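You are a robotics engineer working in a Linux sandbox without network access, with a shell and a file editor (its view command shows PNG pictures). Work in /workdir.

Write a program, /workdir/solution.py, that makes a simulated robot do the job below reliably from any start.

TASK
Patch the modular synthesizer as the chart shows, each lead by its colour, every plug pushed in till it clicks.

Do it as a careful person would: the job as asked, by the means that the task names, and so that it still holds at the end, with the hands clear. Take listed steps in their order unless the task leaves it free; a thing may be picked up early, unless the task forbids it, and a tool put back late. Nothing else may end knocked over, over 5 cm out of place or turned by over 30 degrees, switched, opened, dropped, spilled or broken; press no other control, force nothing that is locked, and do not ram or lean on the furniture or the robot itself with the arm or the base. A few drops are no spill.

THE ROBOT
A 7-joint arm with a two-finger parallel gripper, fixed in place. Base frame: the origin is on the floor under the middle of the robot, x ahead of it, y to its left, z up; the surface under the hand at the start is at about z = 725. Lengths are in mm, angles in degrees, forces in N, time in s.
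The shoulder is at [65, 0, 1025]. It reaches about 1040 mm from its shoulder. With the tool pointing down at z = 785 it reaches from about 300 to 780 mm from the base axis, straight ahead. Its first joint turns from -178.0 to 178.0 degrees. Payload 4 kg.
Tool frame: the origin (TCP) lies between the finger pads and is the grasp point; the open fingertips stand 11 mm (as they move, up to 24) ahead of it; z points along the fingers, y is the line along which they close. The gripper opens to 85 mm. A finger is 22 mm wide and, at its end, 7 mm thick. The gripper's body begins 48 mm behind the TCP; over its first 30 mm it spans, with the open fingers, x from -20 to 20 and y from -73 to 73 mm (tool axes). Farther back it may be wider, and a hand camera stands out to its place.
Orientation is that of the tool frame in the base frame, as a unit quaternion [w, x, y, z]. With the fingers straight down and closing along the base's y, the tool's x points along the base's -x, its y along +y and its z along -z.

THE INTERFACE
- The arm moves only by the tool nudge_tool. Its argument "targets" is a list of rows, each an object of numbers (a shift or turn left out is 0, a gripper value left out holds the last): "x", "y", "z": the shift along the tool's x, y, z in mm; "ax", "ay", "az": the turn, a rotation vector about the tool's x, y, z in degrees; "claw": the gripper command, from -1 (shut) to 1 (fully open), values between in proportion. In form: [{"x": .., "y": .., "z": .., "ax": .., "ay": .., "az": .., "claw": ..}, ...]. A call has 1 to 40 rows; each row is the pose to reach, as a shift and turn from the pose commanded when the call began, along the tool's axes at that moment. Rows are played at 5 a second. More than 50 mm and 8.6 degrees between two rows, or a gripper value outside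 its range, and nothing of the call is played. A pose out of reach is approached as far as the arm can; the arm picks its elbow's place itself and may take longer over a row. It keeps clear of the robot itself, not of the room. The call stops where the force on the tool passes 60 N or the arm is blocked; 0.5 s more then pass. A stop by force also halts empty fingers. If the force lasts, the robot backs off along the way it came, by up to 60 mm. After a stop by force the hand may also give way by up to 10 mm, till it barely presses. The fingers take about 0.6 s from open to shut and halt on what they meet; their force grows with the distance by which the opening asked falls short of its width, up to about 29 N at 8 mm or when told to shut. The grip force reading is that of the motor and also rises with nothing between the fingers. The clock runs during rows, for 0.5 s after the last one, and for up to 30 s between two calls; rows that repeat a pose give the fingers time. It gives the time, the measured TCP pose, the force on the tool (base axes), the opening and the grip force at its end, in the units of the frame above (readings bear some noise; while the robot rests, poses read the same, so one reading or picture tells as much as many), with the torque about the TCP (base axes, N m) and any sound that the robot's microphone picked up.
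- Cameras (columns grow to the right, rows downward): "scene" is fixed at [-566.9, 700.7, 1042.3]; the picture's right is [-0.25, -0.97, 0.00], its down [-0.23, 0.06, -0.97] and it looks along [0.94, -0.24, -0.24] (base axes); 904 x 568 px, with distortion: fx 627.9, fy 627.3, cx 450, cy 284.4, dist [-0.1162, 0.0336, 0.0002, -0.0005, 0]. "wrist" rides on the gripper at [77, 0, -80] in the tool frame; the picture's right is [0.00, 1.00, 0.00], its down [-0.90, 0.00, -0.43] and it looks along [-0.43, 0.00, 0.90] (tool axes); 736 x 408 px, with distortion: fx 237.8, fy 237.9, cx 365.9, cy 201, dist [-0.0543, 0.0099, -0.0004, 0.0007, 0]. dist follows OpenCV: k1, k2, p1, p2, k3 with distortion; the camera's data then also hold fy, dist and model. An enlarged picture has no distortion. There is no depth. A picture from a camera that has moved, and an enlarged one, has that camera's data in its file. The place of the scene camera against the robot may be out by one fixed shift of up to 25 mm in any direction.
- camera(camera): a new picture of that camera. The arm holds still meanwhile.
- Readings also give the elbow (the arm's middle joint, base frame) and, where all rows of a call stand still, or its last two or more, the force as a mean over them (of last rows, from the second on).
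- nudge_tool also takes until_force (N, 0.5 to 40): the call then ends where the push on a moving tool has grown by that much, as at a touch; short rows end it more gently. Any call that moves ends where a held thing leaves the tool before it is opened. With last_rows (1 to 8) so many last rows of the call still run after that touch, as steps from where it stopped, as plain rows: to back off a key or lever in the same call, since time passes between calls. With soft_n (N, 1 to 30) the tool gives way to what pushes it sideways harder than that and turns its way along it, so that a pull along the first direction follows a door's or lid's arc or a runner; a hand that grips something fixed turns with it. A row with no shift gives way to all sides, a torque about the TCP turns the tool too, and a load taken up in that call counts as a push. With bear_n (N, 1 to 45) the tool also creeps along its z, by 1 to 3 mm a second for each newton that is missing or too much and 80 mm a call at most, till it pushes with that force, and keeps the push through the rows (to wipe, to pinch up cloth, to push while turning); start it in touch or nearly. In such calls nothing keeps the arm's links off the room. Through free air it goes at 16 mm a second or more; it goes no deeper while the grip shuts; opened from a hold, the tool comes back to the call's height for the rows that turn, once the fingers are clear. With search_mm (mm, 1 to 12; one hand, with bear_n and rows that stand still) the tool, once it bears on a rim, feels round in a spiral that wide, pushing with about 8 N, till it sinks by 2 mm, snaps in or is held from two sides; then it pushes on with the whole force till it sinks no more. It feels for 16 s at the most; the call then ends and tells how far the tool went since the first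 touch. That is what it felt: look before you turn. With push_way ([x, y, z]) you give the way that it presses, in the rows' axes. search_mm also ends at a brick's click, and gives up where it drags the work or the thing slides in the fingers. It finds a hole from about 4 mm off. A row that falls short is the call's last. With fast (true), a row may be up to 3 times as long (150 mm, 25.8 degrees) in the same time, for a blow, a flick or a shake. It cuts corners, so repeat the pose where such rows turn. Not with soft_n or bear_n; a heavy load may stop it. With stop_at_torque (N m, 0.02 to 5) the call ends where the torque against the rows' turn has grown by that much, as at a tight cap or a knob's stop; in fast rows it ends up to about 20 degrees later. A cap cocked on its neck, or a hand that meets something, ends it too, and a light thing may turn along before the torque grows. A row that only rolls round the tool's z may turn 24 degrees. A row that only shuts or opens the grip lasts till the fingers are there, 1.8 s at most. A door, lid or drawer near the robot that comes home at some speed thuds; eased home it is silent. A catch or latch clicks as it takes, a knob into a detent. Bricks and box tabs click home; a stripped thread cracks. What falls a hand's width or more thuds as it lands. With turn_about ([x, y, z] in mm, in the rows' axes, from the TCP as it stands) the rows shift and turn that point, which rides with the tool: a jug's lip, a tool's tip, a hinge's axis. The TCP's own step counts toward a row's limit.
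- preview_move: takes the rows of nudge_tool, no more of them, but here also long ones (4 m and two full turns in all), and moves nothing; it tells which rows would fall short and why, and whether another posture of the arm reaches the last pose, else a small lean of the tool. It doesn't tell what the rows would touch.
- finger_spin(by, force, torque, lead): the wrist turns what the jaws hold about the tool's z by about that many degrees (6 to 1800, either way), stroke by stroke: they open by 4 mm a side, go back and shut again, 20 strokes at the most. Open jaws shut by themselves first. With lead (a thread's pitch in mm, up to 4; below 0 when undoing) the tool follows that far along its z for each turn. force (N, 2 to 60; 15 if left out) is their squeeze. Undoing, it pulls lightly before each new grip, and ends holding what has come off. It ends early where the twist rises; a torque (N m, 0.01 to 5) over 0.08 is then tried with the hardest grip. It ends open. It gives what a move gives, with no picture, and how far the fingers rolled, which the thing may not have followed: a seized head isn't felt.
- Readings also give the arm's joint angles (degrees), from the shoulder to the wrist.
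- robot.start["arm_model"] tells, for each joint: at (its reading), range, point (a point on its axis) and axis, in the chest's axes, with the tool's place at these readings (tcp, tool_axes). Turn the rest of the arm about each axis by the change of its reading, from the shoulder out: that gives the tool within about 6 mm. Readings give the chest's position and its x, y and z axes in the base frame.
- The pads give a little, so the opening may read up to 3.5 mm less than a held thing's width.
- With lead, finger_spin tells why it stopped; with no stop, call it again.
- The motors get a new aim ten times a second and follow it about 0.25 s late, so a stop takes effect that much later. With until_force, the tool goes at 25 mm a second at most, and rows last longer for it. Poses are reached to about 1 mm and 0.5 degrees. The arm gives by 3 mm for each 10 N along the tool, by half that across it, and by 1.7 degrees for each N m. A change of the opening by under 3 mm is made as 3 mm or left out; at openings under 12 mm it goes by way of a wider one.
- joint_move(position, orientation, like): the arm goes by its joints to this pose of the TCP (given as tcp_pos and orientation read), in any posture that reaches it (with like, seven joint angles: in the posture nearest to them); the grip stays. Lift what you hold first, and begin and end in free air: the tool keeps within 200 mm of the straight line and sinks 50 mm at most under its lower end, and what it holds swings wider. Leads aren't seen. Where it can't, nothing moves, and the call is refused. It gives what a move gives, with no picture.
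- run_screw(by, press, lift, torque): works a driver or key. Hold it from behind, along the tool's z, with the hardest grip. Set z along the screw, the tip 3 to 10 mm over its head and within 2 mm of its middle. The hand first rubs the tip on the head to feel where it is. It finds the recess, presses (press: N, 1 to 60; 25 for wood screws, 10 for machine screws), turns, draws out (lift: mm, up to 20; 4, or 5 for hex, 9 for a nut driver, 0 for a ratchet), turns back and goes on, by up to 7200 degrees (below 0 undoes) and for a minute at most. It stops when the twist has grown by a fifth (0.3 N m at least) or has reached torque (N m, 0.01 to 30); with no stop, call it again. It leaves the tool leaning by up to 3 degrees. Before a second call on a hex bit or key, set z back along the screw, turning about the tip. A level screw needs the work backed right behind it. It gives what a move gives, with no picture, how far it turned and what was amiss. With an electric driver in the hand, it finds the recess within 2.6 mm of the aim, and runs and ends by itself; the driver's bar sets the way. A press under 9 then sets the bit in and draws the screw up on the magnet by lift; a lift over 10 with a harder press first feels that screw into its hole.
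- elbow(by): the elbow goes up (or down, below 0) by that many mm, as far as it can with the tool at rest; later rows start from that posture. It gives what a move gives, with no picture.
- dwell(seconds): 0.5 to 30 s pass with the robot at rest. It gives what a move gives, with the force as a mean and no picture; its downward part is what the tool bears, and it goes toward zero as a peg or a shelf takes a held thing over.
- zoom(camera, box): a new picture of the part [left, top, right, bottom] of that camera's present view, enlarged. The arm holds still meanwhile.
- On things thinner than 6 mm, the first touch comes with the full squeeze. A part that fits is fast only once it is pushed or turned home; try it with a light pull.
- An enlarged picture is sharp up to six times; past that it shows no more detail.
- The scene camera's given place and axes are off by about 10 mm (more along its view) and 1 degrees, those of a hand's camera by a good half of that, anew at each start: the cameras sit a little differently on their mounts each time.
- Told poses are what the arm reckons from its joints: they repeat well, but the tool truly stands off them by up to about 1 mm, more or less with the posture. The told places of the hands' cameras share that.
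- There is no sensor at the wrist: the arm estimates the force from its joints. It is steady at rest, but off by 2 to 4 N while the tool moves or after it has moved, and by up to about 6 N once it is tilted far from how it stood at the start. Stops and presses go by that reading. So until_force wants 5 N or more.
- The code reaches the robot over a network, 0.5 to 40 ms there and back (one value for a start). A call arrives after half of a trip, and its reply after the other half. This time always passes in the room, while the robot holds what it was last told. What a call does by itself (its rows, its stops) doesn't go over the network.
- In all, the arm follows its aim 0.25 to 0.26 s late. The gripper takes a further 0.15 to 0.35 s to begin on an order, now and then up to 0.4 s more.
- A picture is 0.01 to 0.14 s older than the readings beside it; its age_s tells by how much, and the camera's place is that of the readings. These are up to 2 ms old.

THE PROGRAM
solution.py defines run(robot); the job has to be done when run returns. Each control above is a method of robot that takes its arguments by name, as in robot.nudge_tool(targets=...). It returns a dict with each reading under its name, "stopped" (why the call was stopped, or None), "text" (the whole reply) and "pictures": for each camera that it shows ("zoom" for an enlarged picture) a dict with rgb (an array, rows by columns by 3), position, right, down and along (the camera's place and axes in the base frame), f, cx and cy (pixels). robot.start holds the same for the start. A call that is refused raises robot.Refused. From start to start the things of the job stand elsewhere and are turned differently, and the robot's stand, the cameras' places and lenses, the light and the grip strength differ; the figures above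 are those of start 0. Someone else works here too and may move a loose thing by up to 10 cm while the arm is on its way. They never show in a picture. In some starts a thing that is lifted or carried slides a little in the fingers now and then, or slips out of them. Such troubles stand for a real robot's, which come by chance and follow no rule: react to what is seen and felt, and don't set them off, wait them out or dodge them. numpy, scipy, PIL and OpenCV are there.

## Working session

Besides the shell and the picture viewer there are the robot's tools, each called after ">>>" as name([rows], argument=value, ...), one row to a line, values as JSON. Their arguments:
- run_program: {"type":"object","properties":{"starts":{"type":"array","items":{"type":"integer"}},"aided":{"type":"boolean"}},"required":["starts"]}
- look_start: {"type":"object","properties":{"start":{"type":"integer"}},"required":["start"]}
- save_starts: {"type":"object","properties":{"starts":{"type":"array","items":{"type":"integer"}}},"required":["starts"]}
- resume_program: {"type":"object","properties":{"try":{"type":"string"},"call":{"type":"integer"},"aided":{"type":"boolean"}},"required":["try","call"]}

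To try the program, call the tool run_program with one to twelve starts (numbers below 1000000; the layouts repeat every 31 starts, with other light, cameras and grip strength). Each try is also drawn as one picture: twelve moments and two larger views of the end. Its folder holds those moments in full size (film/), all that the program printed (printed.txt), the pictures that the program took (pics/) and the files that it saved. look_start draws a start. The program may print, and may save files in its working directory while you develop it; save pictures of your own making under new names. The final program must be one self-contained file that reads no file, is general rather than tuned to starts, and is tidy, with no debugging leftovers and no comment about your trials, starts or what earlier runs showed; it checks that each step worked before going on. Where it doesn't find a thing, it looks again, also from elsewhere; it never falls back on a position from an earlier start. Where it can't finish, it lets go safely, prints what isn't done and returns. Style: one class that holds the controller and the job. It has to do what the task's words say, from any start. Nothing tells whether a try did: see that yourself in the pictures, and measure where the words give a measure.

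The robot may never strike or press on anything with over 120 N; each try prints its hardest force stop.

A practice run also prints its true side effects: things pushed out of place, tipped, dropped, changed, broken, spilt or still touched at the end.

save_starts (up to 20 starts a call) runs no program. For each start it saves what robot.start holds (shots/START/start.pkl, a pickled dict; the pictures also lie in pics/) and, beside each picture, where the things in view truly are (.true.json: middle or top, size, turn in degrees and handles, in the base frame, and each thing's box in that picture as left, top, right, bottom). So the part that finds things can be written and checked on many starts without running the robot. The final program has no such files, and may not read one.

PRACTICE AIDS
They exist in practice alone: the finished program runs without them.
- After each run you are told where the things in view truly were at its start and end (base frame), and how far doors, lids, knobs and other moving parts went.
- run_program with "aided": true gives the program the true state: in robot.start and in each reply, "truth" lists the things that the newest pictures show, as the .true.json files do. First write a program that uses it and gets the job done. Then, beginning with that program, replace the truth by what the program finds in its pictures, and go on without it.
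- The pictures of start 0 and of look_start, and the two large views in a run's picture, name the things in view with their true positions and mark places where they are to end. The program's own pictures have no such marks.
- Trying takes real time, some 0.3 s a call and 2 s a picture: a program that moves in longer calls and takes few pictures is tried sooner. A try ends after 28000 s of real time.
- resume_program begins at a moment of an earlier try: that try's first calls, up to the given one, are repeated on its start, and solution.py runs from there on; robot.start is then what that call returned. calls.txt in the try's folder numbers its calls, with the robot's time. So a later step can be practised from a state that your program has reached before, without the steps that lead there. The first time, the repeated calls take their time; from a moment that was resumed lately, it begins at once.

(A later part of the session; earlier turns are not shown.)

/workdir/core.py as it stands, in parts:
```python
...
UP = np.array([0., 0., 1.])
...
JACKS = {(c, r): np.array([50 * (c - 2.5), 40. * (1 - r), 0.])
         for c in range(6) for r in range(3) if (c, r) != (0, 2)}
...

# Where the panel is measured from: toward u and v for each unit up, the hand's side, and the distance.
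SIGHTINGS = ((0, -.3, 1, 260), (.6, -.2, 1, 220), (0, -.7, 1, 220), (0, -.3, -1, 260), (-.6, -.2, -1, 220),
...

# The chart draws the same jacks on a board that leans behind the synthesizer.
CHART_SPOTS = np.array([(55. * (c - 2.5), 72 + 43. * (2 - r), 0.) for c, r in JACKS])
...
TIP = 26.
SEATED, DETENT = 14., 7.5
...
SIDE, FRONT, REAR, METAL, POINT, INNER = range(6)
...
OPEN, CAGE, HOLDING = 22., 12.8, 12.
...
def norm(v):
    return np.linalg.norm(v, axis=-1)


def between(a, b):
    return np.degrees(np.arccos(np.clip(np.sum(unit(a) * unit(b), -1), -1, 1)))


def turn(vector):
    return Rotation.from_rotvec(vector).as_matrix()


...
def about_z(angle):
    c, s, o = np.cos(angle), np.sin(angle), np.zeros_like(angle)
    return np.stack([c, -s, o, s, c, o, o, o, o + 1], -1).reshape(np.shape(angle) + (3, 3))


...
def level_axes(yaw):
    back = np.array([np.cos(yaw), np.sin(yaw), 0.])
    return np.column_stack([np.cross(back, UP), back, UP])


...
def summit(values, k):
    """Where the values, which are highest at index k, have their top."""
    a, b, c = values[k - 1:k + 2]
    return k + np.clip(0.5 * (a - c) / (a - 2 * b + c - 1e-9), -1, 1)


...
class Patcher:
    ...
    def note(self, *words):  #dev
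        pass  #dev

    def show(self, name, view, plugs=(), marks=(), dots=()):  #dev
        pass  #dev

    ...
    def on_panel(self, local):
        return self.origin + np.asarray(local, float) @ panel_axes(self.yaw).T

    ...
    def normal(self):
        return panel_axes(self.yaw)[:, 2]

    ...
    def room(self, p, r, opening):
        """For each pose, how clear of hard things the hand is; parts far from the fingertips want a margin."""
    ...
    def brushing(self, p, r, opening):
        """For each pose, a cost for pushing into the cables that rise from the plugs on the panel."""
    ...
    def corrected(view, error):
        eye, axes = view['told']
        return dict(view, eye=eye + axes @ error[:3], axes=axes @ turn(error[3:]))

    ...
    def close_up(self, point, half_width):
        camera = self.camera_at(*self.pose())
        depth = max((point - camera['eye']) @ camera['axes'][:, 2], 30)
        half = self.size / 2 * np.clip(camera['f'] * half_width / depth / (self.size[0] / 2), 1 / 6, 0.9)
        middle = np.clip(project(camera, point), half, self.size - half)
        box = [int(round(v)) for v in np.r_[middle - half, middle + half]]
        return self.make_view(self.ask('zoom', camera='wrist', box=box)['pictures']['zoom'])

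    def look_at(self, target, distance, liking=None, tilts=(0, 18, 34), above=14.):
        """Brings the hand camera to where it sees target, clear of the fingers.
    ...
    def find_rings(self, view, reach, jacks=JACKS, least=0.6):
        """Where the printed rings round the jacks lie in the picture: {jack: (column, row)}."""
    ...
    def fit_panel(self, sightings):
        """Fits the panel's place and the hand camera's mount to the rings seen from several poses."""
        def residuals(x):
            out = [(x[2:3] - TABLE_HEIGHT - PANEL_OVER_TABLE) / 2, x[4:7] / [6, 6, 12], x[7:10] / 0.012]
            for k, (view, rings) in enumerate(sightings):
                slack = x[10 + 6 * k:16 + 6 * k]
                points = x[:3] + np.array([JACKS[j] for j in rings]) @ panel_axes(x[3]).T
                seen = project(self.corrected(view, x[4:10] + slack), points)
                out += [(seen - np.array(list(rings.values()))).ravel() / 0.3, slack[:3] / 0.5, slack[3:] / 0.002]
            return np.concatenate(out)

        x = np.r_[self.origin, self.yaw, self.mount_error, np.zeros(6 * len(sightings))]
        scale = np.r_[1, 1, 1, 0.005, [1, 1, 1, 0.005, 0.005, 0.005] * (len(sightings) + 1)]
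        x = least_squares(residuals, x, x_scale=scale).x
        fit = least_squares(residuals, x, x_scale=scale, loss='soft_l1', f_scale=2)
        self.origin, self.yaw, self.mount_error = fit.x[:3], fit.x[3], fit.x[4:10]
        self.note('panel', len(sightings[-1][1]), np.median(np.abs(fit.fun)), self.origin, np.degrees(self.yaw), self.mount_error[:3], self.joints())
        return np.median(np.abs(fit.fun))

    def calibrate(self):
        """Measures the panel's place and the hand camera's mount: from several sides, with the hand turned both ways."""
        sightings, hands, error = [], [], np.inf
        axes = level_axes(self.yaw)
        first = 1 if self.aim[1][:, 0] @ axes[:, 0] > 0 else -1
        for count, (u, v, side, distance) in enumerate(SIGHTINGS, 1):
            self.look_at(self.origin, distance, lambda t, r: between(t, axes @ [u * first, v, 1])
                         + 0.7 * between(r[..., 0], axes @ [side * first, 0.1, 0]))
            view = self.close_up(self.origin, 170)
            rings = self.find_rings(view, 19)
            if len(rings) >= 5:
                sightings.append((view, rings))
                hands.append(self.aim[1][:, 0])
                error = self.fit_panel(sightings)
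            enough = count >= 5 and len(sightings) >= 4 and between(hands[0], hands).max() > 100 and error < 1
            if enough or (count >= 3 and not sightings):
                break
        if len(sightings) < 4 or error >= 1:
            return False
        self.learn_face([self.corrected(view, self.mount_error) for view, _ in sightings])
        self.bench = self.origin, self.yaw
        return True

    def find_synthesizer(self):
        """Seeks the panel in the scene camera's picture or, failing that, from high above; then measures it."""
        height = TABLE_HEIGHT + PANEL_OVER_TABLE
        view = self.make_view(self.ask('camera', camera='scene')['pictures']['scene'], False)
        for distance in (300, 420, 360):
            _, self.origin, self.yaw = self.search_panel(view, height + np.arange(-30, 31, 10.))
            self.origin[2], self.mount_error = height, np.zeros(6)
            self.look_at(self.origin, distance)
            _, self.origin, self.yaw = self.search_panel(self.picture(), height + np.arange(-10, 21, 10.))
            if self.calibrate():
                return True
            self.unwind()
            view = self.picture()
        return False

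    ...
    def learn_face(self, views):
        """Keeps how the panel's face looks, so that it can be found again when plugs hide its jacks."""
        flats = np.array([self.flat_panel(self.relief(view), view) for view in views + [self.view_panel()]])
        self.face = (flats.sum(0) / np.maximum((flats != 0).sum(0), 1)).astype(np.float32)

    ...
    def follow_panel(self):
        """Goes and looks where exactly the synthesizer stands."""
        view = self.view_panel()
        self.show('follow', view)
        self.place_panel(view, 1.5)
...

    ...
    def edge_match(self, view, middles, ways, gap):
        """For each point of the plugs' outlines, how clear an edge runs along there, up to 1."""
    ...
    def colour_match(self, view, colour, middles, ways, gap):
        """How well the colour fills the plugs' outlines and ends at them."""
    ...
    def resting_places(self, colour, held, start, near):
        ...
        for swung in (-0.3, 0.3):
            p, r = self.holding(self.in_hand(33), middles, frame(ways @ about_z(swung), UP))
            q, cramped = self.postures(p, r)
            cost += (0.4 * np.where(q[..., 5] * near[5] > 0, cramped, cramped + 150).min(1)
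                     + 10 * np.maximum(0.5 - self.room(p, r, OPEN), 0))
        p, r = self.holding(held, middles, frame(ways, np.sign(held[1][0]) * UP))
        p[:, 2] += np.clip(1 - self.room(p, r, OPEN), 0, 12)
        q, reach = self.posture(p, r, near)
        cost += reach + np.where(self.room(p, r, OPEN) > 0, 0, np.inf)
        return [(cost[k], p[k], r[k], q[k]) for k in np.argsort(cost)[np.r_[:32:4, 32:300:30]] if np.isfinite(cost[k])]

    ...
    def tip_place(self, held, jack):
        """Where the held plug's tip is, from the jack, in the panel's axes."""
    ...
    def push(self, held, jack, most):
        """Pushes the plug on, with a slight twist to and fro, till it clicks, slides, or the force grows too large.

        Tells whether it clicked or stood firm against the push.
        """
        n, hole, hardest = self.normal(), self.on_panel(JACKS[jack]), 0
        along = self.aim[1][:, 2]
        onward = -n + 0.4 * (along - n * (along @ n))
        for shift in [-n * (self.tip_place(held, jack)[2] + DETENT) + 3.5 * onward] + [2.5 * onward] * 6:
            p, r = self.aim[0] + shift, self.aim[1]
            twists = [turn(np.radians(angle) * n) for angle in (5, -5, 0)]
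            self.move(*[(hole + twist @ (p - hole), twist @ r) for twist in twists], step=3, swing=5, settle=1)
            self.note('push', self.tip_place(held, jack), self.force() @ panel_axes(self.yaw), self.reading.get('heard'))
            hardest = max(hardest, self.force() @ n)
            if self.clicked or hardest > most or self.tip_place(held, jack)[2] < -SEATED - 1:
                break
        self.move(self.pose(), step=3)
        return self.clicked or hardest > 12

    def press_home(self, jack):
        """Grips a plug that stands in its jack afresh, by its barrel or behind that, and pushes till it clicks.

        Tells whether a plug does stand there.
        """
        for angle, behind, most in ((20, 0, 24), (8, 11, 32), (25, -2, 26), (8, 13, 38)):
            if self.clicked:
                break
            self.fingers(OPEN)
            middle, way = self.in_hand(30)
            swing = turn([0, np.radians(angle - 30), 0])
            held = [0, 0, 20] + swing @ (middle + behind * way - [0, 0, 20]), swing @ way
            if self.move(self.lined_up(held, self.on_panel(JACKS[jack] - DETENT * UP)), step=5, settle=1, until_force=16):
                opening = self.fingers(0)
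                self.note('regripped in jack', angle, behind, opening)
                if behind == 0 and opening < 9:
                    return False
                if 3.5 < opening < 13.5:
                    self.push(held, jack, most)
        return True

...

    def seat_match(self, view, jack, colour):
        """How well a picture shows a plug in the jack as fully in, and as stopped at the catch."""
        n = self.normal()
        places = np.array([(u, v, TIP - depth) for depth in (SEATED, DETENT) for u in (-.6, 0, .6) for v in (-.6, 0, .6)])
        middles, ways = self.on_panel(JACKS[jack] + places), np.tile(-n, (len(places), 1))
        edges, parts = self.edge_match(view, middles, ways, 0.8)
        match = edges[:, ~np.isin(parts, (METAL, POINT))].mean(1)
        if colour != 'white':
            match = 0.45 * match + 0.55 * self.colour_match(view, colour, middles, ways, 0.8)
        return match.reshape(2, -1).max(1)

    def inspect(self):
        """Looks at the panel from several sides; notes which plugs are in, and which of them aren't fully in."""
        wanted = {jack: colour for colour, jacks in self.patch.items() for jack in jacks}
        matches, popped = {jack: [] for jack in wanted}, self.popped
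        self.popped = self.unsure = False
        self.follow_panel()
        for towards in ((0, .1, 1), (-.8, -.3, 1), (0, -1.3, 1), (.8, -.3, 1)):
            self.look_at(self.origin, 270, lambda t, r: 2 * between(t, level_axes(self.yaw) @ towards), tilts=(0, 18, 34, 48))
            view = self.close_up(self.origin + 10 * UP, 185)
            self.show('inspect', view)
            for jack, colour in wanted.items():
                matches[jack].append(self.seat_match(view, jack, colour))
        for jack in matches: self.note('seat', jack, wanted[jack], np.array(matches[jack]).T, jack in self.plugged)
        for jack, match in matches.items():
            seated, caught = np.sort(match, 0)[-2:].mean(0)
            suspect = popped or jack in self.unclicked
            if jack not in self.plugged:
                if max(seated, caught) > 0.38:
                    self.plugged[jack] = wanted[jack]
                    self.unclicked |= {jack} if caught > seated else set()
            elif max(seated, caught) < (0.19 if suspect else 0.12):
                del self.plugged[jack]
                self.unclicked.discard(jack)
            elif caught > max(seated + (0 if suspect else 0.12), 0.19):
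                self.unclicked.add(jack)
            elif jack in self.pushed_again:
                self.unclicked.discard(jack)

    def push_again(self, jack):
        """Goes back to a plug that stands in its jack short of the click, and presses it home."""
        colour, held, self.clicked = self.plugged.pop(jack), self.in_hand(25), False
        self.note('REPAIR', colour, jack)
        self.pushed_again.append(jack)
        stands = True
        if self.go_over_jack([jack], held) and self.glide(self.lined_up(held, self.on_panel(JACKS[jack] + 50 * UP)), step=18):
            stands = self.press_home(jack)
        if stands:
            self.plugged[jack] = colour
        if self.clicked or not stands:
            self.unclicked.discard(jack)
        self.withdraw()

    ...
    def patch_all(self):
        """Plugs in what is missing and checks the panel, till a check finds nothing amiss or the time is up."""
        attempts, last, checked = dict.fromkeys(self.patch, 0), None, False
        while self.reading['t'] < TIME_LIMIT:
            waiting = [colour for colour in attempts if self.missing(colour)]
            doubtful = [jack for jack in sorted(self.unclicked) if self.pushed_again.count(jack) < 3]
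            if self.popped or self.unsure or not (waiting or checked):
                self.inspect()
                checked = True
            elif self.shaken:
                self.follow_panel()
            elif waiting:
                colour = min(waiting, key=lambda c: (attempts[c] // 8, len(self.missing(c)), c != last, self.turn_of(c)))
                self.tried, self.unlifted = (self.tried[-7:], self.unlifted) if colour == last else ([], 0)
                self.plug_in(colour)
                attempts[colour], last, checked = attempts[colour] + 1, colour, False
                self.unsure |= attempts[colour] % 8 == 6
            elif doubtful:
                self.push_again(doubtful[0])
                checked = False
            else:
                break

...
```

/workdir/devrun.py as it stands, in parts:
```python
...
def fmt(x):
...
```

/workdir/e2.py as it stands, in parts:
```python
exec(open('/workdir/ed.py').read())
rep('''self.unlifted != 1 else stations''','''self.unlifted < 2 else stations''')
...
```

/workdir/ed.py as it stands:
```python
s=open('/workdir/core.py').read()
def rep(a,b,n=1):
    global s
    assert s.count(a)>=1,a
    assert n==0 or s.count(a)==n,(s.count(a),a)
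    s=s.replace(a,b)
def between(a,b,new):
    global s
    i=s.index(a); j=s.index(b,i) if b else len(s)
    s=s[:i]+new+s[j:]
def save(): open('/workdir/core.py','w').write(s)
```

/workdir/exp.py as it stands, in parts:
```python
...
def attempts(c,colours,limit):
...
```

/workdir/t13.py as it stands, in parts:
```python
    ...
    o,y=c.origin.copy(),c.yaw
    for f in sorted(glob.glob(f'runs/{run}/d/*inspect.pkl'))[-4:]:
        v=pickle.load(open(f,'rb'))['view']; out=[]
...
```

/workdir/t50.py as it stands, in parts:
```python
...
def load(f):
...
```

```bash
cd /workdir; grep -n "thud" runs/024_*/log.txt; ./sum.sh 024_start63 | tail -8; grep -A22 "REPAIR\|UNCLICKED" runs/024_start63/log.txt | cut -c1-150 | head -30; cat > t58.py <<'E'
from t50 import *
import glob
def depths(c,views,jack,colour):
    n=c.normal()
    outs=np.arange(-1.5,8.3,0.75)
    places=np.array([(u,v,TIP-SEATED+o) for o in outs for u in np.arange(-1.2,1.3,.6) for v in np.arange(-1.2,1.3,.6)])
    middles, ways = c.on_panel(JACKS[jack] + places), np.tile(-n, (len(places), 1))
    M=[]
    for view in views:
        edges, parts = c.edge_match(view, middles, ways, 0.8)
        match = edges[:, ~np.isin(parts, (METAL, POINT))].mean(1)
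        if colour != 'white': match = 0.45 * match + 0.55 * c.colour_match(view, colour, middles, ways, 0.8)
        M.append(match)
    s=np.mean(np.maximum(M,0),0).reshape(len(outs),-1).max(1)
    k=np.clip(s.argmax(),1,len(outs)-2)
    return summit(s,k)*.75-1.5,s.max(),s[2]
for run in sorted(glob.glob('runs/'+sys.argv[1])):
    fs=sorted(glob.glob(run+'/d/*inspect.pkl'))
    for i in range(0,len(fs)-3,4):
        L=[load(f) for f in fs[i:i+4]]; c=L[-1][0]; views=[d['view'] for _,d in L]
        R={j:depths(c,views,j,col) for j,col in sorted(c.plugged.items())}
        print(run[5:],fs[i][-16:-12],' '.join('%d%d:%.1f'%(*j,r[0])+('(%.2f/%.2f)'%r[1:] if r[0]>1.2 or r[1]<.3 else '') for j,r in R.items()))
E
python t58.py '02[24]_*'
```

```text
runs/024_start60/log.txt:596:906 HEARD thud
runs/024_start60/log.txt:1178:1884 HEARD thud
runs/024_start63/log.txt:225:432 HEARD thud
runs/024_start67/log.txt:366:678 HEARD thud
627 gre2 t958: s1 c P30 sh12 >30 t p*3 OK
670 blu1 t1019: s2 P40 sh12 >51 t p*2 OK
708 blu2 t1084: s1 c P30 sh12 >31 t p*3 OK
753 pur1 t1154: s2 P90 sh12 RG sk30 sh12 >32 t p*3 OK
817 pur2 t1257: s0*2 s1 c P75 sh12 RG sk30*2 sh12 >41 t p*3 R p*6 R*2 p*6 R UNCLICKED
925 yel1 t1413: s2 P35 sh12 >20 t p*3 OK y*3
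965 yel2 t1476: s1 c P30 sh12 >12 t p*3 OK F(0.67 0.15 [-0.42 -0.04] 0.00) I*14
1026 pur2 t1558: s0*2 s1 c P30 sh12 >41 t p*5 R p*3 OK F(0.67 0.15 [0.02 0.27] 0.00) I*14
920 UNCLICKED purple (4 1) True [4 33 10 111 -37 24 -31] 1403.40
925 ===== yellow ((1 2) (2 0)) 1412.60
929 went [28 41 0 65 -0 62 2] [28 41 -1 65 1 62 1] 1417.30
930 face 0.24
932 in sight yellow (0.69 0.64) ((0.83 True [-238.0 116.3 5.9] [0.94 0.34 0.00]) (0.84 True [-227.8 77.0 5.9] [0.93 0.37 0.00]))
932 costs (169.62 121.77) (0.00 0.00)
936 plan 121.77 35 [51 90 0 18 52 95 -134] ((2 0) 80.00 55.50)
938 hover [0.85 0.84] 0.84 [-227.6 76.5 5.7] [0.93 0.38 0.00] [60 87 43 23 10 93 -126]
940 at grasp [-0.80 -0.75 0.17] [-1.6 0.6 -0.1]
941 straddling [0.83] [0.83] [-0.82 0.20 1.26] 0.27
942 shut 11.50 43.70
944 held 0.65 tip [11.9 0.8 48.1] angle 40.59 0.06 was [11.9 0.0 47.4] 40.18
950 carry (2 0) 90.00 58.31 57.61 [12 55 5 45 -8 100 -9]
952 face 0.47
955 held 0.52 tip [12.1 0.2 48.3] angle 40.62 0.43 was [11.9 0.8 48.1] 40.59
955 above [-0.2 -0.1 12.3] False [0.00 0.00 0.00] [-2.1 0.1 3.6]
956 touch [0.1 -0.7 -5.0] [-1.2 -1.6 10.5] None
957 push [-0.1 -0.6 -9.6] [-0.2 -1.7 14.1] None
958 push [-0.1 -0.7 -10.3] [0.1 -1.3 17.7] None
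959 HEARD snap
959 push [-0.1 -0.7 -13.7] [-0.9 -0.9 16.1] snap
960 INSERTED yellow (2 0) True [12 66 4 38 -8 97 -9] 1465.30
962    rehearsal failed 4 0 [11 67 4 31 -8 103 -9]
022_start45 1082 00:0.5(0.28/0.27) 10:0.1 11:-0.1 12:-0.5 20:-0.2 21:-0.4 30:0.2 31:-0.0 32:-0.1 40:0.1 41:0.2 42:1.2 50:-0.2 51:0.3
022_start47 1192 00:-0.3(0.28/0.28) 10:-0.0 11:-0.5 12:-0.1 20:0.8 21:0.3 30:-0.5 31:-0.1 32:-0.3 40:-0.4 41:0.3 42:0.4 50:-0.3 51:-0.3
022_start48 0969 00:-0.0(0.25/0.25) 10:-0.7 11:0.8 12:-0.5 20:-0.3 21:-0.1 30:-0.7 31:-0.5 32:-0.2 40:-0.4 41:0.1 42:0.0 50:0.1 51:0.8
022_start49 1099 00:0.1 10:-0.5 11:-0.5 12:0.1 20:-0.4 21:0.2 30:-0.4 31:0.2 32:0.0(0.27/0.27) 40:0.1 41:0.2 42:-0.2 50:-0.8 51:0.3
022_start53 0895 00:1.3(0.24/0.23) 10:-0.2 11:0.4 12:0.0 20:0.2 21:0.2 30:-0.0 31:0.9 32:1.8(0.48/0.45) 40:0.1 41:-0.1 42:1.6(0.63/0.58) 50:-0.5 51:-0.1
022_start54 1585 00:1.4(0.36/0.32) 10:0.8 11:-0.1 12:-0.5 20:-0.5 21:-0.8 30:-0.1 31:0.5 32:-0.6 40:0.3 41:1.0 42:-0.8 50:-0.3 51:-0.1
022_start55 1189 00:-0.8(0.24/0.23) 10:0.7 11:1.1 12:0.1 20:-0.1 21:-0.6 30:-0.2 31:0.2 32:-0.3 40:0.3 41:0.3 42:0.0 50:-0.2 51:-0.7
024_start57 1300 00:0.5 10:-0.4 11:0.1 12:-0.2 20:-0.7 21:-0.1 30:-0.8 31:-0.2 32:-1.0 40:-0.7 41:-0.6 42:-0.8 50:-0.3 51:-0.9
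024_start58 1053 00:0.3 10:0.6 11:-0.4 12:-0.5 20:-0.7 21:-0.4 30:-0.3 31:-0.2 32:-0.4 40:-0.5 41:-0.3 42:0.0 50:-0.3 51:-0.0
024_start59 0898 00:-0.2 10:-0.5 11:0.6 12:-0.2 20:2.0(0.62/0.53) 21:0.2 30:0.4 31:0.7 32:0.2 40:0.2 41:0.3 42:0.2 50:-0.1 51:0.0
024_start60 0455 
024_start60 1111 
024_start60 1868 
024_start60 2612 
024_start61 1347 00:0.4 10:0.6 11:0.4 12:0.7 20:-0.0 21:0.4 30:0.5 31:0.3 32:-0.1 40:0.4 41:-0.3 42:-0.6 50:-0.6 51:-0.4
024_start62 0918 00:-0.1 10:-0.2 11:0.4 12:-0.3 20:-0.3 21:-0.3 30:-0.2 31:0.9 32:1.5(0.45/0.41) 40:-0.5 41:-0.6 42:0.7 50:-0.1 51:-0.4
024_start63 1009 00:0.1 10:-0.5 11:-0.1 12:-0.0 20:0.2 21:0.2 30:0.0 31:0.1 32:-0.3 40:-0.4 41:0.0(0.12/0.12) 42:-0.5 50:1.4(0.44/0.40) 51:0.9
024_start63 1088 00:0.4 10:-0.2 11:0.6 12:0.1 20:0.4 21:0.2 30:0.1 31:0.5 32:0.1 40:-0.1 41:-0.1 42:-0.3 50:1.2 51:1.2
024_start64 1016 00:1.1(0.27/0.25) 10:0.6 11:0.4 12:1.0 20:0.2 21:0.5 30:0.5 31:0.9 32:0.7 40:0.1 41:0.5 42:0.4 50:-0.3 51:-0.1
024_start65 1170 00:1.6(0.29/0.25) 10:0.6 11:0.2 12:0.2 20:0.1 21:0.2 30:0.0 31:0.2 32:-0.3 40:-0.1 41:-0.1 42:0.1 50:-0.6 51:0.0
024_start66 1014 00:-0.3 10:-0.4 11:-0.0 12:0.2 20:-0.4 21:-0.1 30:-0.1 31:-0.3 32:0.6 40:0.0 41:0.1 42:0.1 50:-0.7 51:1.2(0.48/0.45)
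024_start67 0982 00:-0.1 10:-0.3 11:1.6(0.54/0.47) 12:0.1 20:-0.2 21:-0.1 30:-0.4 31:-0.3 32:-0.1 40:6.6(0.56/0.37) 41:0.2 42:-0.3 50:0.1 51:-0.5
024_start67 1057 00:0.0 10:-0.2 11:1.5(0.55/0.48) 12:-0.2 20:-0.4 21:-0.2 30:-0.3 31:-0.4 32:-0.3 40:-0.5 41:0.3 42:-0.2 50:0.1 51:-0.4
024_start68 0903 00:-0.2 10:-0.4 11:-0.2 12:-0.5 20:-0.4 21:-0.6 30:-0.2 31:-0.2 32:1.6(0.37/0.34) 40:0.3 41:-0.5 42:0.5 50:-0.4 51:-0.3
```

```bash
cd /workdir; awk '$1>=420 && $1<=436' runs/024_start63/log.txt | cut -c1-150; awk '$1>=665 && $1<=682' runs/024_start67/log.txt | cut -c1-150; cp core.py core_v8.py; cat > /tmp/e.py <<'E'
exec(open('/workdir/ed.py').read())
between('# Where the panel is measured from','# The chart draws','''# Where the panel is measured from: toward u and v for each unit up, the hand's turn, and the distance.
SIGHTINGS = ((0, -.3, 0, 260), (.6, -.2, 0, 220), (0, -.7, 45, 220), (0, -.3, 90, 260), (0, -.5, 135, 240),
             (0, -.3, 180, 260), (-.6, -.2, 180, 220), (0, 0, 180, 300), (.3, -.6, 120, 240), (-.3, -.5, 30, 280))

''')
rep('''        """Fits the panel's place and the hand camera's mount to the rings seen from several poses."""''',
'''        """Fits the panel's place and the hand camera's mount to the rings seen from several poses.

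        Tells whether the pictures agree.
        """''')
rep('''        self.note('panel', len(sightings[-1][1]), np.median(np.abs(fit.fun)), self.origin,''','''        slack = norm(fit.x[10:].reshape(-1, 2, 3)) @ [1, 250]
        self.note('panel', len(sightings[-1][1]), np.median(np.abs(fit.fun)), slack, self.origin,''')
rep('''        return np.median(np.abs(fit.fun))
''','''        return np.median(np.abs(fit.fun)) < 1 and slack.max() < 4
''')
between('''    def calibrate(self):''','''    def find_synthesizer''','''    def calibrate(self):
        """Measures the panel's place and the hand camera's mount from several sides, turning the hand step by step."""
        sightings, hands = [], []
        axes = level_axes(self.yaw)
        first = 1 if self.aim[1][:, 0] @ axes[:, 0] > 0 else -1
        for count, (u, v, roll, distance) in enumerate(SIGHTINGS, 1):
            towards, hand = axes @ [u * first, v, 1], axes @ about_z(np.radians(-roll * first)) @ [first, 0, 0]
            self.look_at(self.origin, distance, lambda t, r: between(t, towards) + 0.7 * between(r[..., 0], hand))
            view = self.close_up(self.origin, 170)
            rings = self.find_rings(view, 19)
            if len(rings) >= 5:
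                sightings.append((view, rings))
                hands.append(self.aim[1][:, 0])
                agree = self.fit_panel(sightings)
                if agree and count >= 7 and len(hands) >= 5 and between(np.array(hands)[:, None], hands).max() > 100:
                    self.learn_face([self.corrected(view, self.mount_error) for view, _ in sightings])
                    self.bench = self.bench or (self.origin, self.yaw)
                    return True
            elif count - len(sightings) > 2:
                break
        return False

''')
rep('''            twists = [turn(np.radians(angle) * n) for angle in (5, -5, 0)]
''','''            twists, home = [turn(np.radians(angle) * n) for angle in (5, -5, 0)], self.clicked
''')
rep('''            if self.clicked or hardest > most or self.tip_place(held, jack)[2] < -SEATED - 1:''','''            if home or hardest > most or self.tip_place(held, jack)[2] < -SEATED - 1:''')
rep('''"""Pushes the plug on, with a slight twist to and fro, till it clicks, slides, or the force grows too large.
''','''"""Pushes the plug on, twisting it to and fro, till just past its click, or till it slides or won't give.
''')
rep('''    def press_home(self, jack):''','''    def press_home(self, jack, grips=4):''')
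rep('''(25, -2, 26), (8, 13, 38)):''','''(25, -2, 26), (8, 13, 38))[:grips]:''')
rep('''            stands = self.press_home(jack)''','''            stands = self.press_home(jack, 2 * self.pushed_again.count(jack))''')
between('''    def seat_match''','''    def push_again''','''    def seat_match(self, view, jack, colour):
        """How well a picture shows a plug in the jack: by nine depths from fully in to the catch, by u and by v."""
        ticks = np.linspace(-1.2, 1.2, 5)
        places = np.array([(u, v, TIP - depth) for depth in np.linspace(SEATED, DETENT, 9) for u in ticks for v in ticks])
        middles, ways = self.on_panel(JACKS[jack] + places), np.tile(-self.normal(), (len(places), 1))
        edges, parts = self.edge_match(view, middles, ways, 0.8)
        match = edges[:, ~np.isin(parts, (METAL, POINT))].mean(1)
        if colour != 'white':
            match = 0.45 * match + 0.55 * self.colour_match(view, colour, middles, ways, 0.8)
        return match.reshape(9, 5, 5)

    def judge_seat(self, jack, colour, views, popped):
        """Notes whether the pictures show a plug in the jack, and whether it is fully in."""
        match = np.array([self.seat_match(view, jack, colour) for view in views])
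        by_depth = np.maximum(match, 0).mean(0).max((1, 2))
        shows = np.sort(match[:, ::2, 1:4, 1:4].max((2, 3)), 0)[-2:].mean(0)[[0, 2, 4]].max()
        suspect = popped or jack in self.unclicked
        proud = by_depth[3:].max() > by_depth[:3].max() + (0 if suspect else 0.025)
        self.note('seat', jack, colour, shows, by_depth, proud, jack in self.plugged)
        if shows > 0.38:
            self.plugged[jack] = colour
        elif shows < (0.19 if suspect else 0.12):
            self.plugged.pop(jack, None)
        if jack in self.plugged and proud and shows > 0.19:
            self.unclicked.add(jack)
        elif jack not in self.plugged or jack in self.pushed_again:
            self.unclicked.discard(jack)

    def inspect(self):
        """Looks at the panel from several sides; notes which plugs are in, and which of them aren't fully in."""
        views, popped = [], self.popped
        self.popped = self.unsure = False
        self.follow_panel()
        for towards in np.array([(0, .1, 1), (-.8, -.3, 1), (0, -1.3, 1), (.8, -.3, 1)]) @ level_axes(self.yaw).T:
            self.look_at(self.origin, 270, lambda t, r: 2 * between(t, towards), tilts=(0, 18, 34, 48))
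            views.append(self.close_up(self.origin + 10 * UP, 185))
            self.show('inspect', views[-1])
        for colour, jacks in self.patch.items():
            for jack in jacks:
                self.judge_seat(jack, colour, views, popped)

''')
rep('''        cost += reach + np.where(self.room(p, r, OPEN) > 0, 0, np.inf)
        return [(cost[k], p[k], r[k], q[k])''','''        cost += reach + self.brushing(p, r, OPEN) + np.where(self.room(p, r, OPEN) > 0, 0, np.inf)
        return [(cost[k], p[k], r[k], q[k])''')
rep('''                self.unsure |= attempts[colour] % 8 == 6
''','''                self.unsure |= attempts[colour] % 8 == 6
                if not self.plugged and sum(attempts.values()) % 5 == 0 and not self.find_synthesizer():
                    break
''')
save()
E
python /tmp/e.py; python build.py; cat > t59.py <<'E'
from t50 import *
import glob
for run in sorted(glob.glob('runs/'+sys.argv[1])):
    fs=sorted(glob.glob(run+'/d/*inspect.pkl'))
    for i in range(0,len(fs)-3,4):
        L=[load(f) for f in fs[i:i+4]]; c=L[-1][0]; views=[d['view'] for _,d in L]
        R=[]; c.note=lambda *w: R.append(w)
        for col,js in c.patch.items():
            for j in js: c.judge_seat(j,col,views,False)
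        pres=[w[3] for w in R if w[6]]; ab=[w[3] for w in R if not w[6]]
        print(run[5:],fs[i][-16:-12],'present',np.round(sorted(pres)[:2],2),'absent',np.round(sorted(ab)[-2:],2),'proud',[(w[1],fmt(w[4])) for w in R if w[6] and w[5]])
E
python t59.py '02[234]_*'
```

```text
421 at grasp [-0.2 -2.5 1.4] [-7.7 -0.7 2.5]
422 straddling [0.58] [0.57] [-0.08 -0.11 0.19] 2.54
423 shut 10.90 43.20
425 held 0.54 tip [26.5 -0.5 26.1] angle 86.56 -0.60 was [22.9 -0.0 33.8] 74.95
425    to table 60.10 [-222.7 -76.7 31.5] [-0.50 0.86 -0.00] True
432 HEARD thud
432    move ended stopped in row 4: the held thing left the tool; the commanded pose is now the measured one 0.00 [-1.00 -0.20 -0.20] [28 21 3 102 -27
432 HELD BACK False [-199.3 -96.0 242.2] 1 14 0.00 stopped in row 4: the held thing left the tool; the commande
666 plan 128.54 75 [-21 48 0 95 7 24 -17] None
668 hover [0.64 0.81 0.78] 0.64 [233.9 22.7 5.9] [0.48 0.88 0.00] [-8 43 21 95 -23 32 8]
670 at grasp [-0.16 -0.19 -0.06] [0.20 0.80 -0.50]
671 straddling [0.64] [0.64] [-0.09 0.09 -0.06] 0.03
672 shut 12.00 34.30
674 held 0.62 tip [25.2 0.1 28.5] angle 76.10 -0.59 was [25.3 0.0 29.3] 75.07
674    to table 80.55 [227.8 71.3 28.6] [-0.76 0.65 -0.00] True
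678 HEARD thud
681 down 1.85 0.77 11.50
681 laid True [223.7 75.4 7.8] [1.3 1.6 1.2]
682 REGRIP (None [223.6 74.7 6.0] [-0.75 0.66 0.00])
unused in way_to_table {'cost'}
unused in go_over {'cost'}
unused in go_over_jack {'cost'}
UNDEFINED in swings {'product'}
undefined attrs set() unused set()
lines 2149 long 29
022_start45 1082 present [0.43 0.45] absent [] proud []
022_start47 1192 present [0.43 0.44] absent [] proud []
022_start48 0969 present [0.39 0.42] absent [] proud []
022_start49 1099 present [0.4  0.48] absent [] proud []
022_start53 0895 present [0.45 0.5 ] absent [] proud []
022_start54 1585 present [0.46 0.5 ] absent [] proud []
022_start55 1189 present [0.36 0.5 ] absent [] proud []
024_start57 1300 present [0.47 0.48] absent [] proud []
024_start58 1053 present [0.51 0.52] absent [] proud []
024_start59 0898 present [0.54 0.57] absent [] proud []
024_start60 0455 present [] absent [0.11 0.15] proud []
024_start60 1111 present [] absent [0.12 0.12] proud []
024_start60 1868 present [] absent [0.13 0.14] proud []
024_start60 2612 present [] absent [0.12 0.26] proud []
024_start61 1347 present [0.44 0.51] absent [] proud []
024_start62 0918 present [0.48 0.5 ] absent [] proud []
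024_start63 1009 present [0.16 0.47] absent [] proud []
024_start63 1088 present [0.46 0.46] absent [] proud []
024_start64 1016 present [0.48 0.48] absent [] proud []
024_start65 1170 present [0.37 0.48] absent [] proud []
024_start66 1014 present [0.47 0.56] absent [] proud []
024_start67 0982 present [0.47 0.51] absent [] proud [((4, 0), '[0.37 0.39 0.40 0.41 0.42 0.46 0.51 0.55 0.56]')]
024_start67 1057 present [0.47 0.51] absent [] proud []
024_start68 0903 present [0.45 0.47] absent [] proud []
```

```bash
cd /workdir; ls; wc -l core.py; cat devrun.py; cat build.py; cat solution.py
```

```text
__pycache__
at.py
ba0.py
build.py
core.py
core_old.py
core_v1.py
core_v2.py
core_v3.py
core_v4.py
core_v5.py
core_v6.py
core_v7.py
core_v8.py
dev.py
devrun.py
e1.py
e2.py
e5.py
e6.py
ed.py
ed1.py
ed2.py
empty.pkl
ev.py
exp.py
f0.py
final.py
lg.sh
links.pkl
m.jpg
m.png
mont.py
pic.sh
pics
previews.pkl
resume.json
runs
shots
skel.npy
solution.py
start0
sum.sh
t.py
t10.py
t11.py
t12.py
t13.py
t14.py
t15.py
t2.py
t20.py
t21.py
t22.py
t23.py
t24.py
t25.py
t26.py
t27.py
t3.py
t30.py
t31.py
t32.py
t4.py
t40.py
t41.py
t42.py
t43.py
t44.py
t45.py
t46.py
t5.py
t50.py
t51.py
t52.py
t53.py
t54.py
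t55.py
t56.py
t57.py
t58.py
t59.py
t6.py
t7.py
t8.py
t9.py
te.py
tf.py
th.py
th2.py
th3.py
tr.py
tw.py
v
2222 core.py
import sys, os, time, pickle, traceback
import numpy as np, cv2
import core
from core import *
core.TIME_LIMIT=3200.
def fmt(x):
    if isinstance(x,(float,np.floating)): return '%.2f'%x
    if isinstance(x,np.ndarray):
        if x.ndim==0: return fmt(float(x))
        if x.ndim>1: return '['+' '.join(fmt(a) for a in x)+']'
        m=np.abs(x).max(initial=0); f='%.0f' if len(x)==7 else '%.2f' if m<=1.5 else '%.1f'
        return '['+' '.join(f%a for a in x)+']'
    if isinstance(x,(list,tuple)): return '('+' '.join(fmt(a) for a in x)+')'
    return str(x)
def overlay(c,view,plugs=(),marks=(),dots=()):
    im=view['rgb'][:,:,::-1].copy()
    for m in dots: cv2.circle(im,tuple(int(round(a)) for a in project(view,m)),2,(255,0,255),-1)
    for m,mid,way in plugs:
        pts,_,_=c.outline(mid[None],way[None],view['eye'])
        for x,y in project(view,pts[0]): cv2.circle(im,(int(x*8),int(y*8)),8,(255,0,255),-1,cv2.LINE_AA,3)
        x,y=project(view,mid); cv2.putText(im,'%.2f'%m,(int(x)+40,int(y)),0,.6,(255,255,0),2)
    for m in marks:
        x,y=project(view,m); cv2.circle(im,(int(x),int(y)),14,(255,0,255),1)
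    return im
class Counter:
    def __init__(s,r): s.r=r; s.n=0; s.start=r.start; s.Refused=r.Refused; s.trace=open('trace.pkl','wb')
    def __getattr__(s,k):
        f=getattr(s.r,k)
        def g(**kw):
            s.n+=1; out=f(**kw)
            if k in('nudge_tool','elbow','joint_move','preview_move'):
                pickle.dump((s.n,k,kw,{a:b for a,b in out.items() if a!='pictures'}),s.trace); s.trace.flush()
            return out
        return g
STATE=('origin','yaw','mount_error','chart','patch','plugged','loose','opening','aim','tried','unclicked','tether','face','slack','among_cables','pushed_again','trail','snags','bench','unlifted','uneven')
class Dev(Patcher):
    def __init__(s,robot):
        s.log=open('log.txt','w'); s.k=0; os.makedirs('d',exist_ok=True); s.t0=time.time()
        super().__init__(Counter(robot))
    def state(s): return {k:getattr(s,k) for k in STATE if hasattr(s,k)}
    def note(s,*w):
        print('%d'%s.robot.n,*[fmt(x) for x in w],file=s.log,flush=True)
        if w[0]=='=====': pickle.dump(s.state(),open('d/state%d.pkl'%s.robot.n,'wb'))
    def show(s,name,view,plugs=(),marks=(),dots=()):
        if view is None:
            sc=s.make_view(s.first['pictures']['scene'] if hasattr(s,'first') else s.robot.start['pictures']['scene'],False)
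            x,y=project(sc,s.on_table([0,-40,80])); h=sc['f']*330/norm(s.origin-sc['eye'])
            box=[int(max(0,x-h)),int(max(0,y-h*.6)),int(min(904,x+h)),int(min(568,y+h*.6))]
            view=s.make_view(s.ask('zoom',camera='scene',box=box)['pictures']['zoom'],False)
        n='d/%04d_%s'%(s.robot.n,name)
        cv2.imwrite(n+'.jpg',overlay(s,view,plugs,marks,dots))
        pickle.dump(dict(view={k:v for k,v in view.items() if k in('rgb','f','fy','cx','cy','dist','told','eye','axes','pose','opening')},plugs=list(plugs),pose=s.pose(),state=s.state()),open(n+'.pkl','wb'))
def run(robot):
    job=None
    if robot.start['t']>0:
        import json,exp
        job=json.load(open('/workdir/resume.json')); now=robot.start
        robot.start=first=pickle.load(open('/workdir/shots/%d/start.pkl'%(job['start']%31),'rb')) if 'first' not in job else pickle.load(open(job['first'],'rb'))
    else: pickle.dump(robot.start,open('start.pkl','wb'))
    c=Dev(robot)
    if job:
        d=pickle.load(open(job['state'],'rb'))
        for k,v in d.get('state',d).items(): setattr(c,k,v)
        c.first=first; c.reading=now; c.robot.n=job['call']
        if job.get('stopped'): c.aim=c.pose()
        if 'tcp_pos' not in now or job.get('dwell'): c.reading=robot.dwell(seconds=0.5)
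    if not job and os.path.exists('/workdir/mode.txt'):
        import exp; job=dict(f=open('/workdir/mode.txt').read().strip())
    try: getattr(exp,job['f'])(c,*job.get('args',[])) if job else c.run()
    except Exception:
        traceback.print_exc(file=c.log); print(traceback.format_exc()[-600:])
    print('t %.0f real %.0f cpu %.0f calls %d'%(c.reading['t'],time.time()-c.t0,time.process_time(),c.robot.n)); c.log.close()
class Fake:
    Refused=Exception
    def __init__(s,n=0): s.start=pickle.load(open('/workdir/shots/%d/start.pkl'%n,'rb'))
def offline(f=None,n=0,verbose=True):
    c=Patcher(Fake(n))
    if verbose: c.note=lambda *w: print(*[fmt(x) for x in w])
    if f is None: return c
    d=pickle.load(open(f,'rb'))
    for k,v in d.get('state',d).items(): setattr(c,k,v)
    return c,d
import re,ast,sys
out=[]
for l in open('/workdir/core.py').read().split('\n'):
    t=l.strip()
    if t.endswith('#dev') or t.startswith(('self.note(','self.show(')) or re.match(r'(if|for) .*: self\.note\(',t): continue
    out.append(l.replace(' as refusal:',':'))
s=re.sub(r'\n\n\n+    (def|#)',r'\n\n    \1','\n'.join(out))
assert 'self.note' not in s and 'self.show' not in s
tree=ast.parse(s)
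for f in ast.walk(tree):
    if isinstance(f,ast.FunctionDef):
        st={n.id for n in ast.walk(f) if isinstance(n,ast.Name) and isinstance(n.ctx,ast.Store)}|{a.arg for a in f.args.args}
        ld={n.id for n in ast.walk(f) if isinstance(n,ast.Name) and isinstance(n.ctx,ast.Load)}
        if st-ld-{'_','self'}: print('unused in',f.name,st-ld-{'_','self'})
import builtins
top={n.id for x in tree.body if isinstance(x,ast.Assign) for n in ast.walk(x) if isinstance(n,ast.Name)}|{x.name for x in tree.body if hasattr(x,'name')}|{'np','cv2','least_squares','Rotation'}|set(dir(builtins))
cls=[x for x in tree.body if isinstance(x,ast.ClassDef)][0]
for f in cls.body+[x for x in tree.body if isinstance(x,ast.FunctionDef)]:
    st={n.id for n in ast.walk(f) if isinstance(n,ast.Name) and isinstance(n.ctx,ast.Store)}|{a.arg for n in ast.walk(f) if isinstance(n,ast.arguments) for a in n.args+n.kwonlyargs+[n.vararg,n.kwarg] if a}|{n.name for n in ast.walk(f) if isinstance(n,ast.FunctionDef)}
    ld={n.id for n in ast.walk(f) if isinstance(n,ast.Name) and isinstance(n.ctx,ast.Load)}
    if ld-st-top: print('UNDEFINED in',f.name,ld-st-top)
attrs=[n for n in ast.walk(cls) if isinstance(n,ast.Attribute) and isinstance(n.value,ast.Name) and n.value.id=='self']
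meth={f.name:f for f in cls.body if isinstance(f,ast.FunctionDef)}
defd={n.attr for n in attrs if isinstance(n.ctx,ast.Store)}|set(meth); used={n.attr for n in attrs if isinstance(n.ctx,ast.Load)}
print('undefined attrs',used-defd,'unused',defd-used-{'__init__','run'})
for n in ast.walk(cls):
    if isinstance(n,ast.Call) and isinstance(n.func,ast.Attribute) and isinstance(n.func.value,ast.Name) and n.func.value.id=='self' and n.func.attr in meth:
        a=meth[n.func.attr].args; names=[x.arg for x in a.args if x.arg!='self']
        if any(isinstance(x,ast.Starred) for x in n.args): continue
        given=len(n.args)+sum(k.arg in names for k in n.keywords)
        if given<len(names)-len(a.defaults) or (len(n.args)>len(names) and not a.vararg) or (not a.kwarg and any(k.arg not in names+[x.arg for x in a.kwonlyargs] for k in n.keywords)): print('BAD CALL',n.lineno,n.func.attr)
print('lines',s.count('\n'),'long',sum(len(l)>120 for l in s.split('\n')))
open(sys.argv[1] if len(sys.argv)>1 else '/workdir/final.py','w').write(s)
import sys
sys.path.insert(0,'/workdir')
from devrun import run
```

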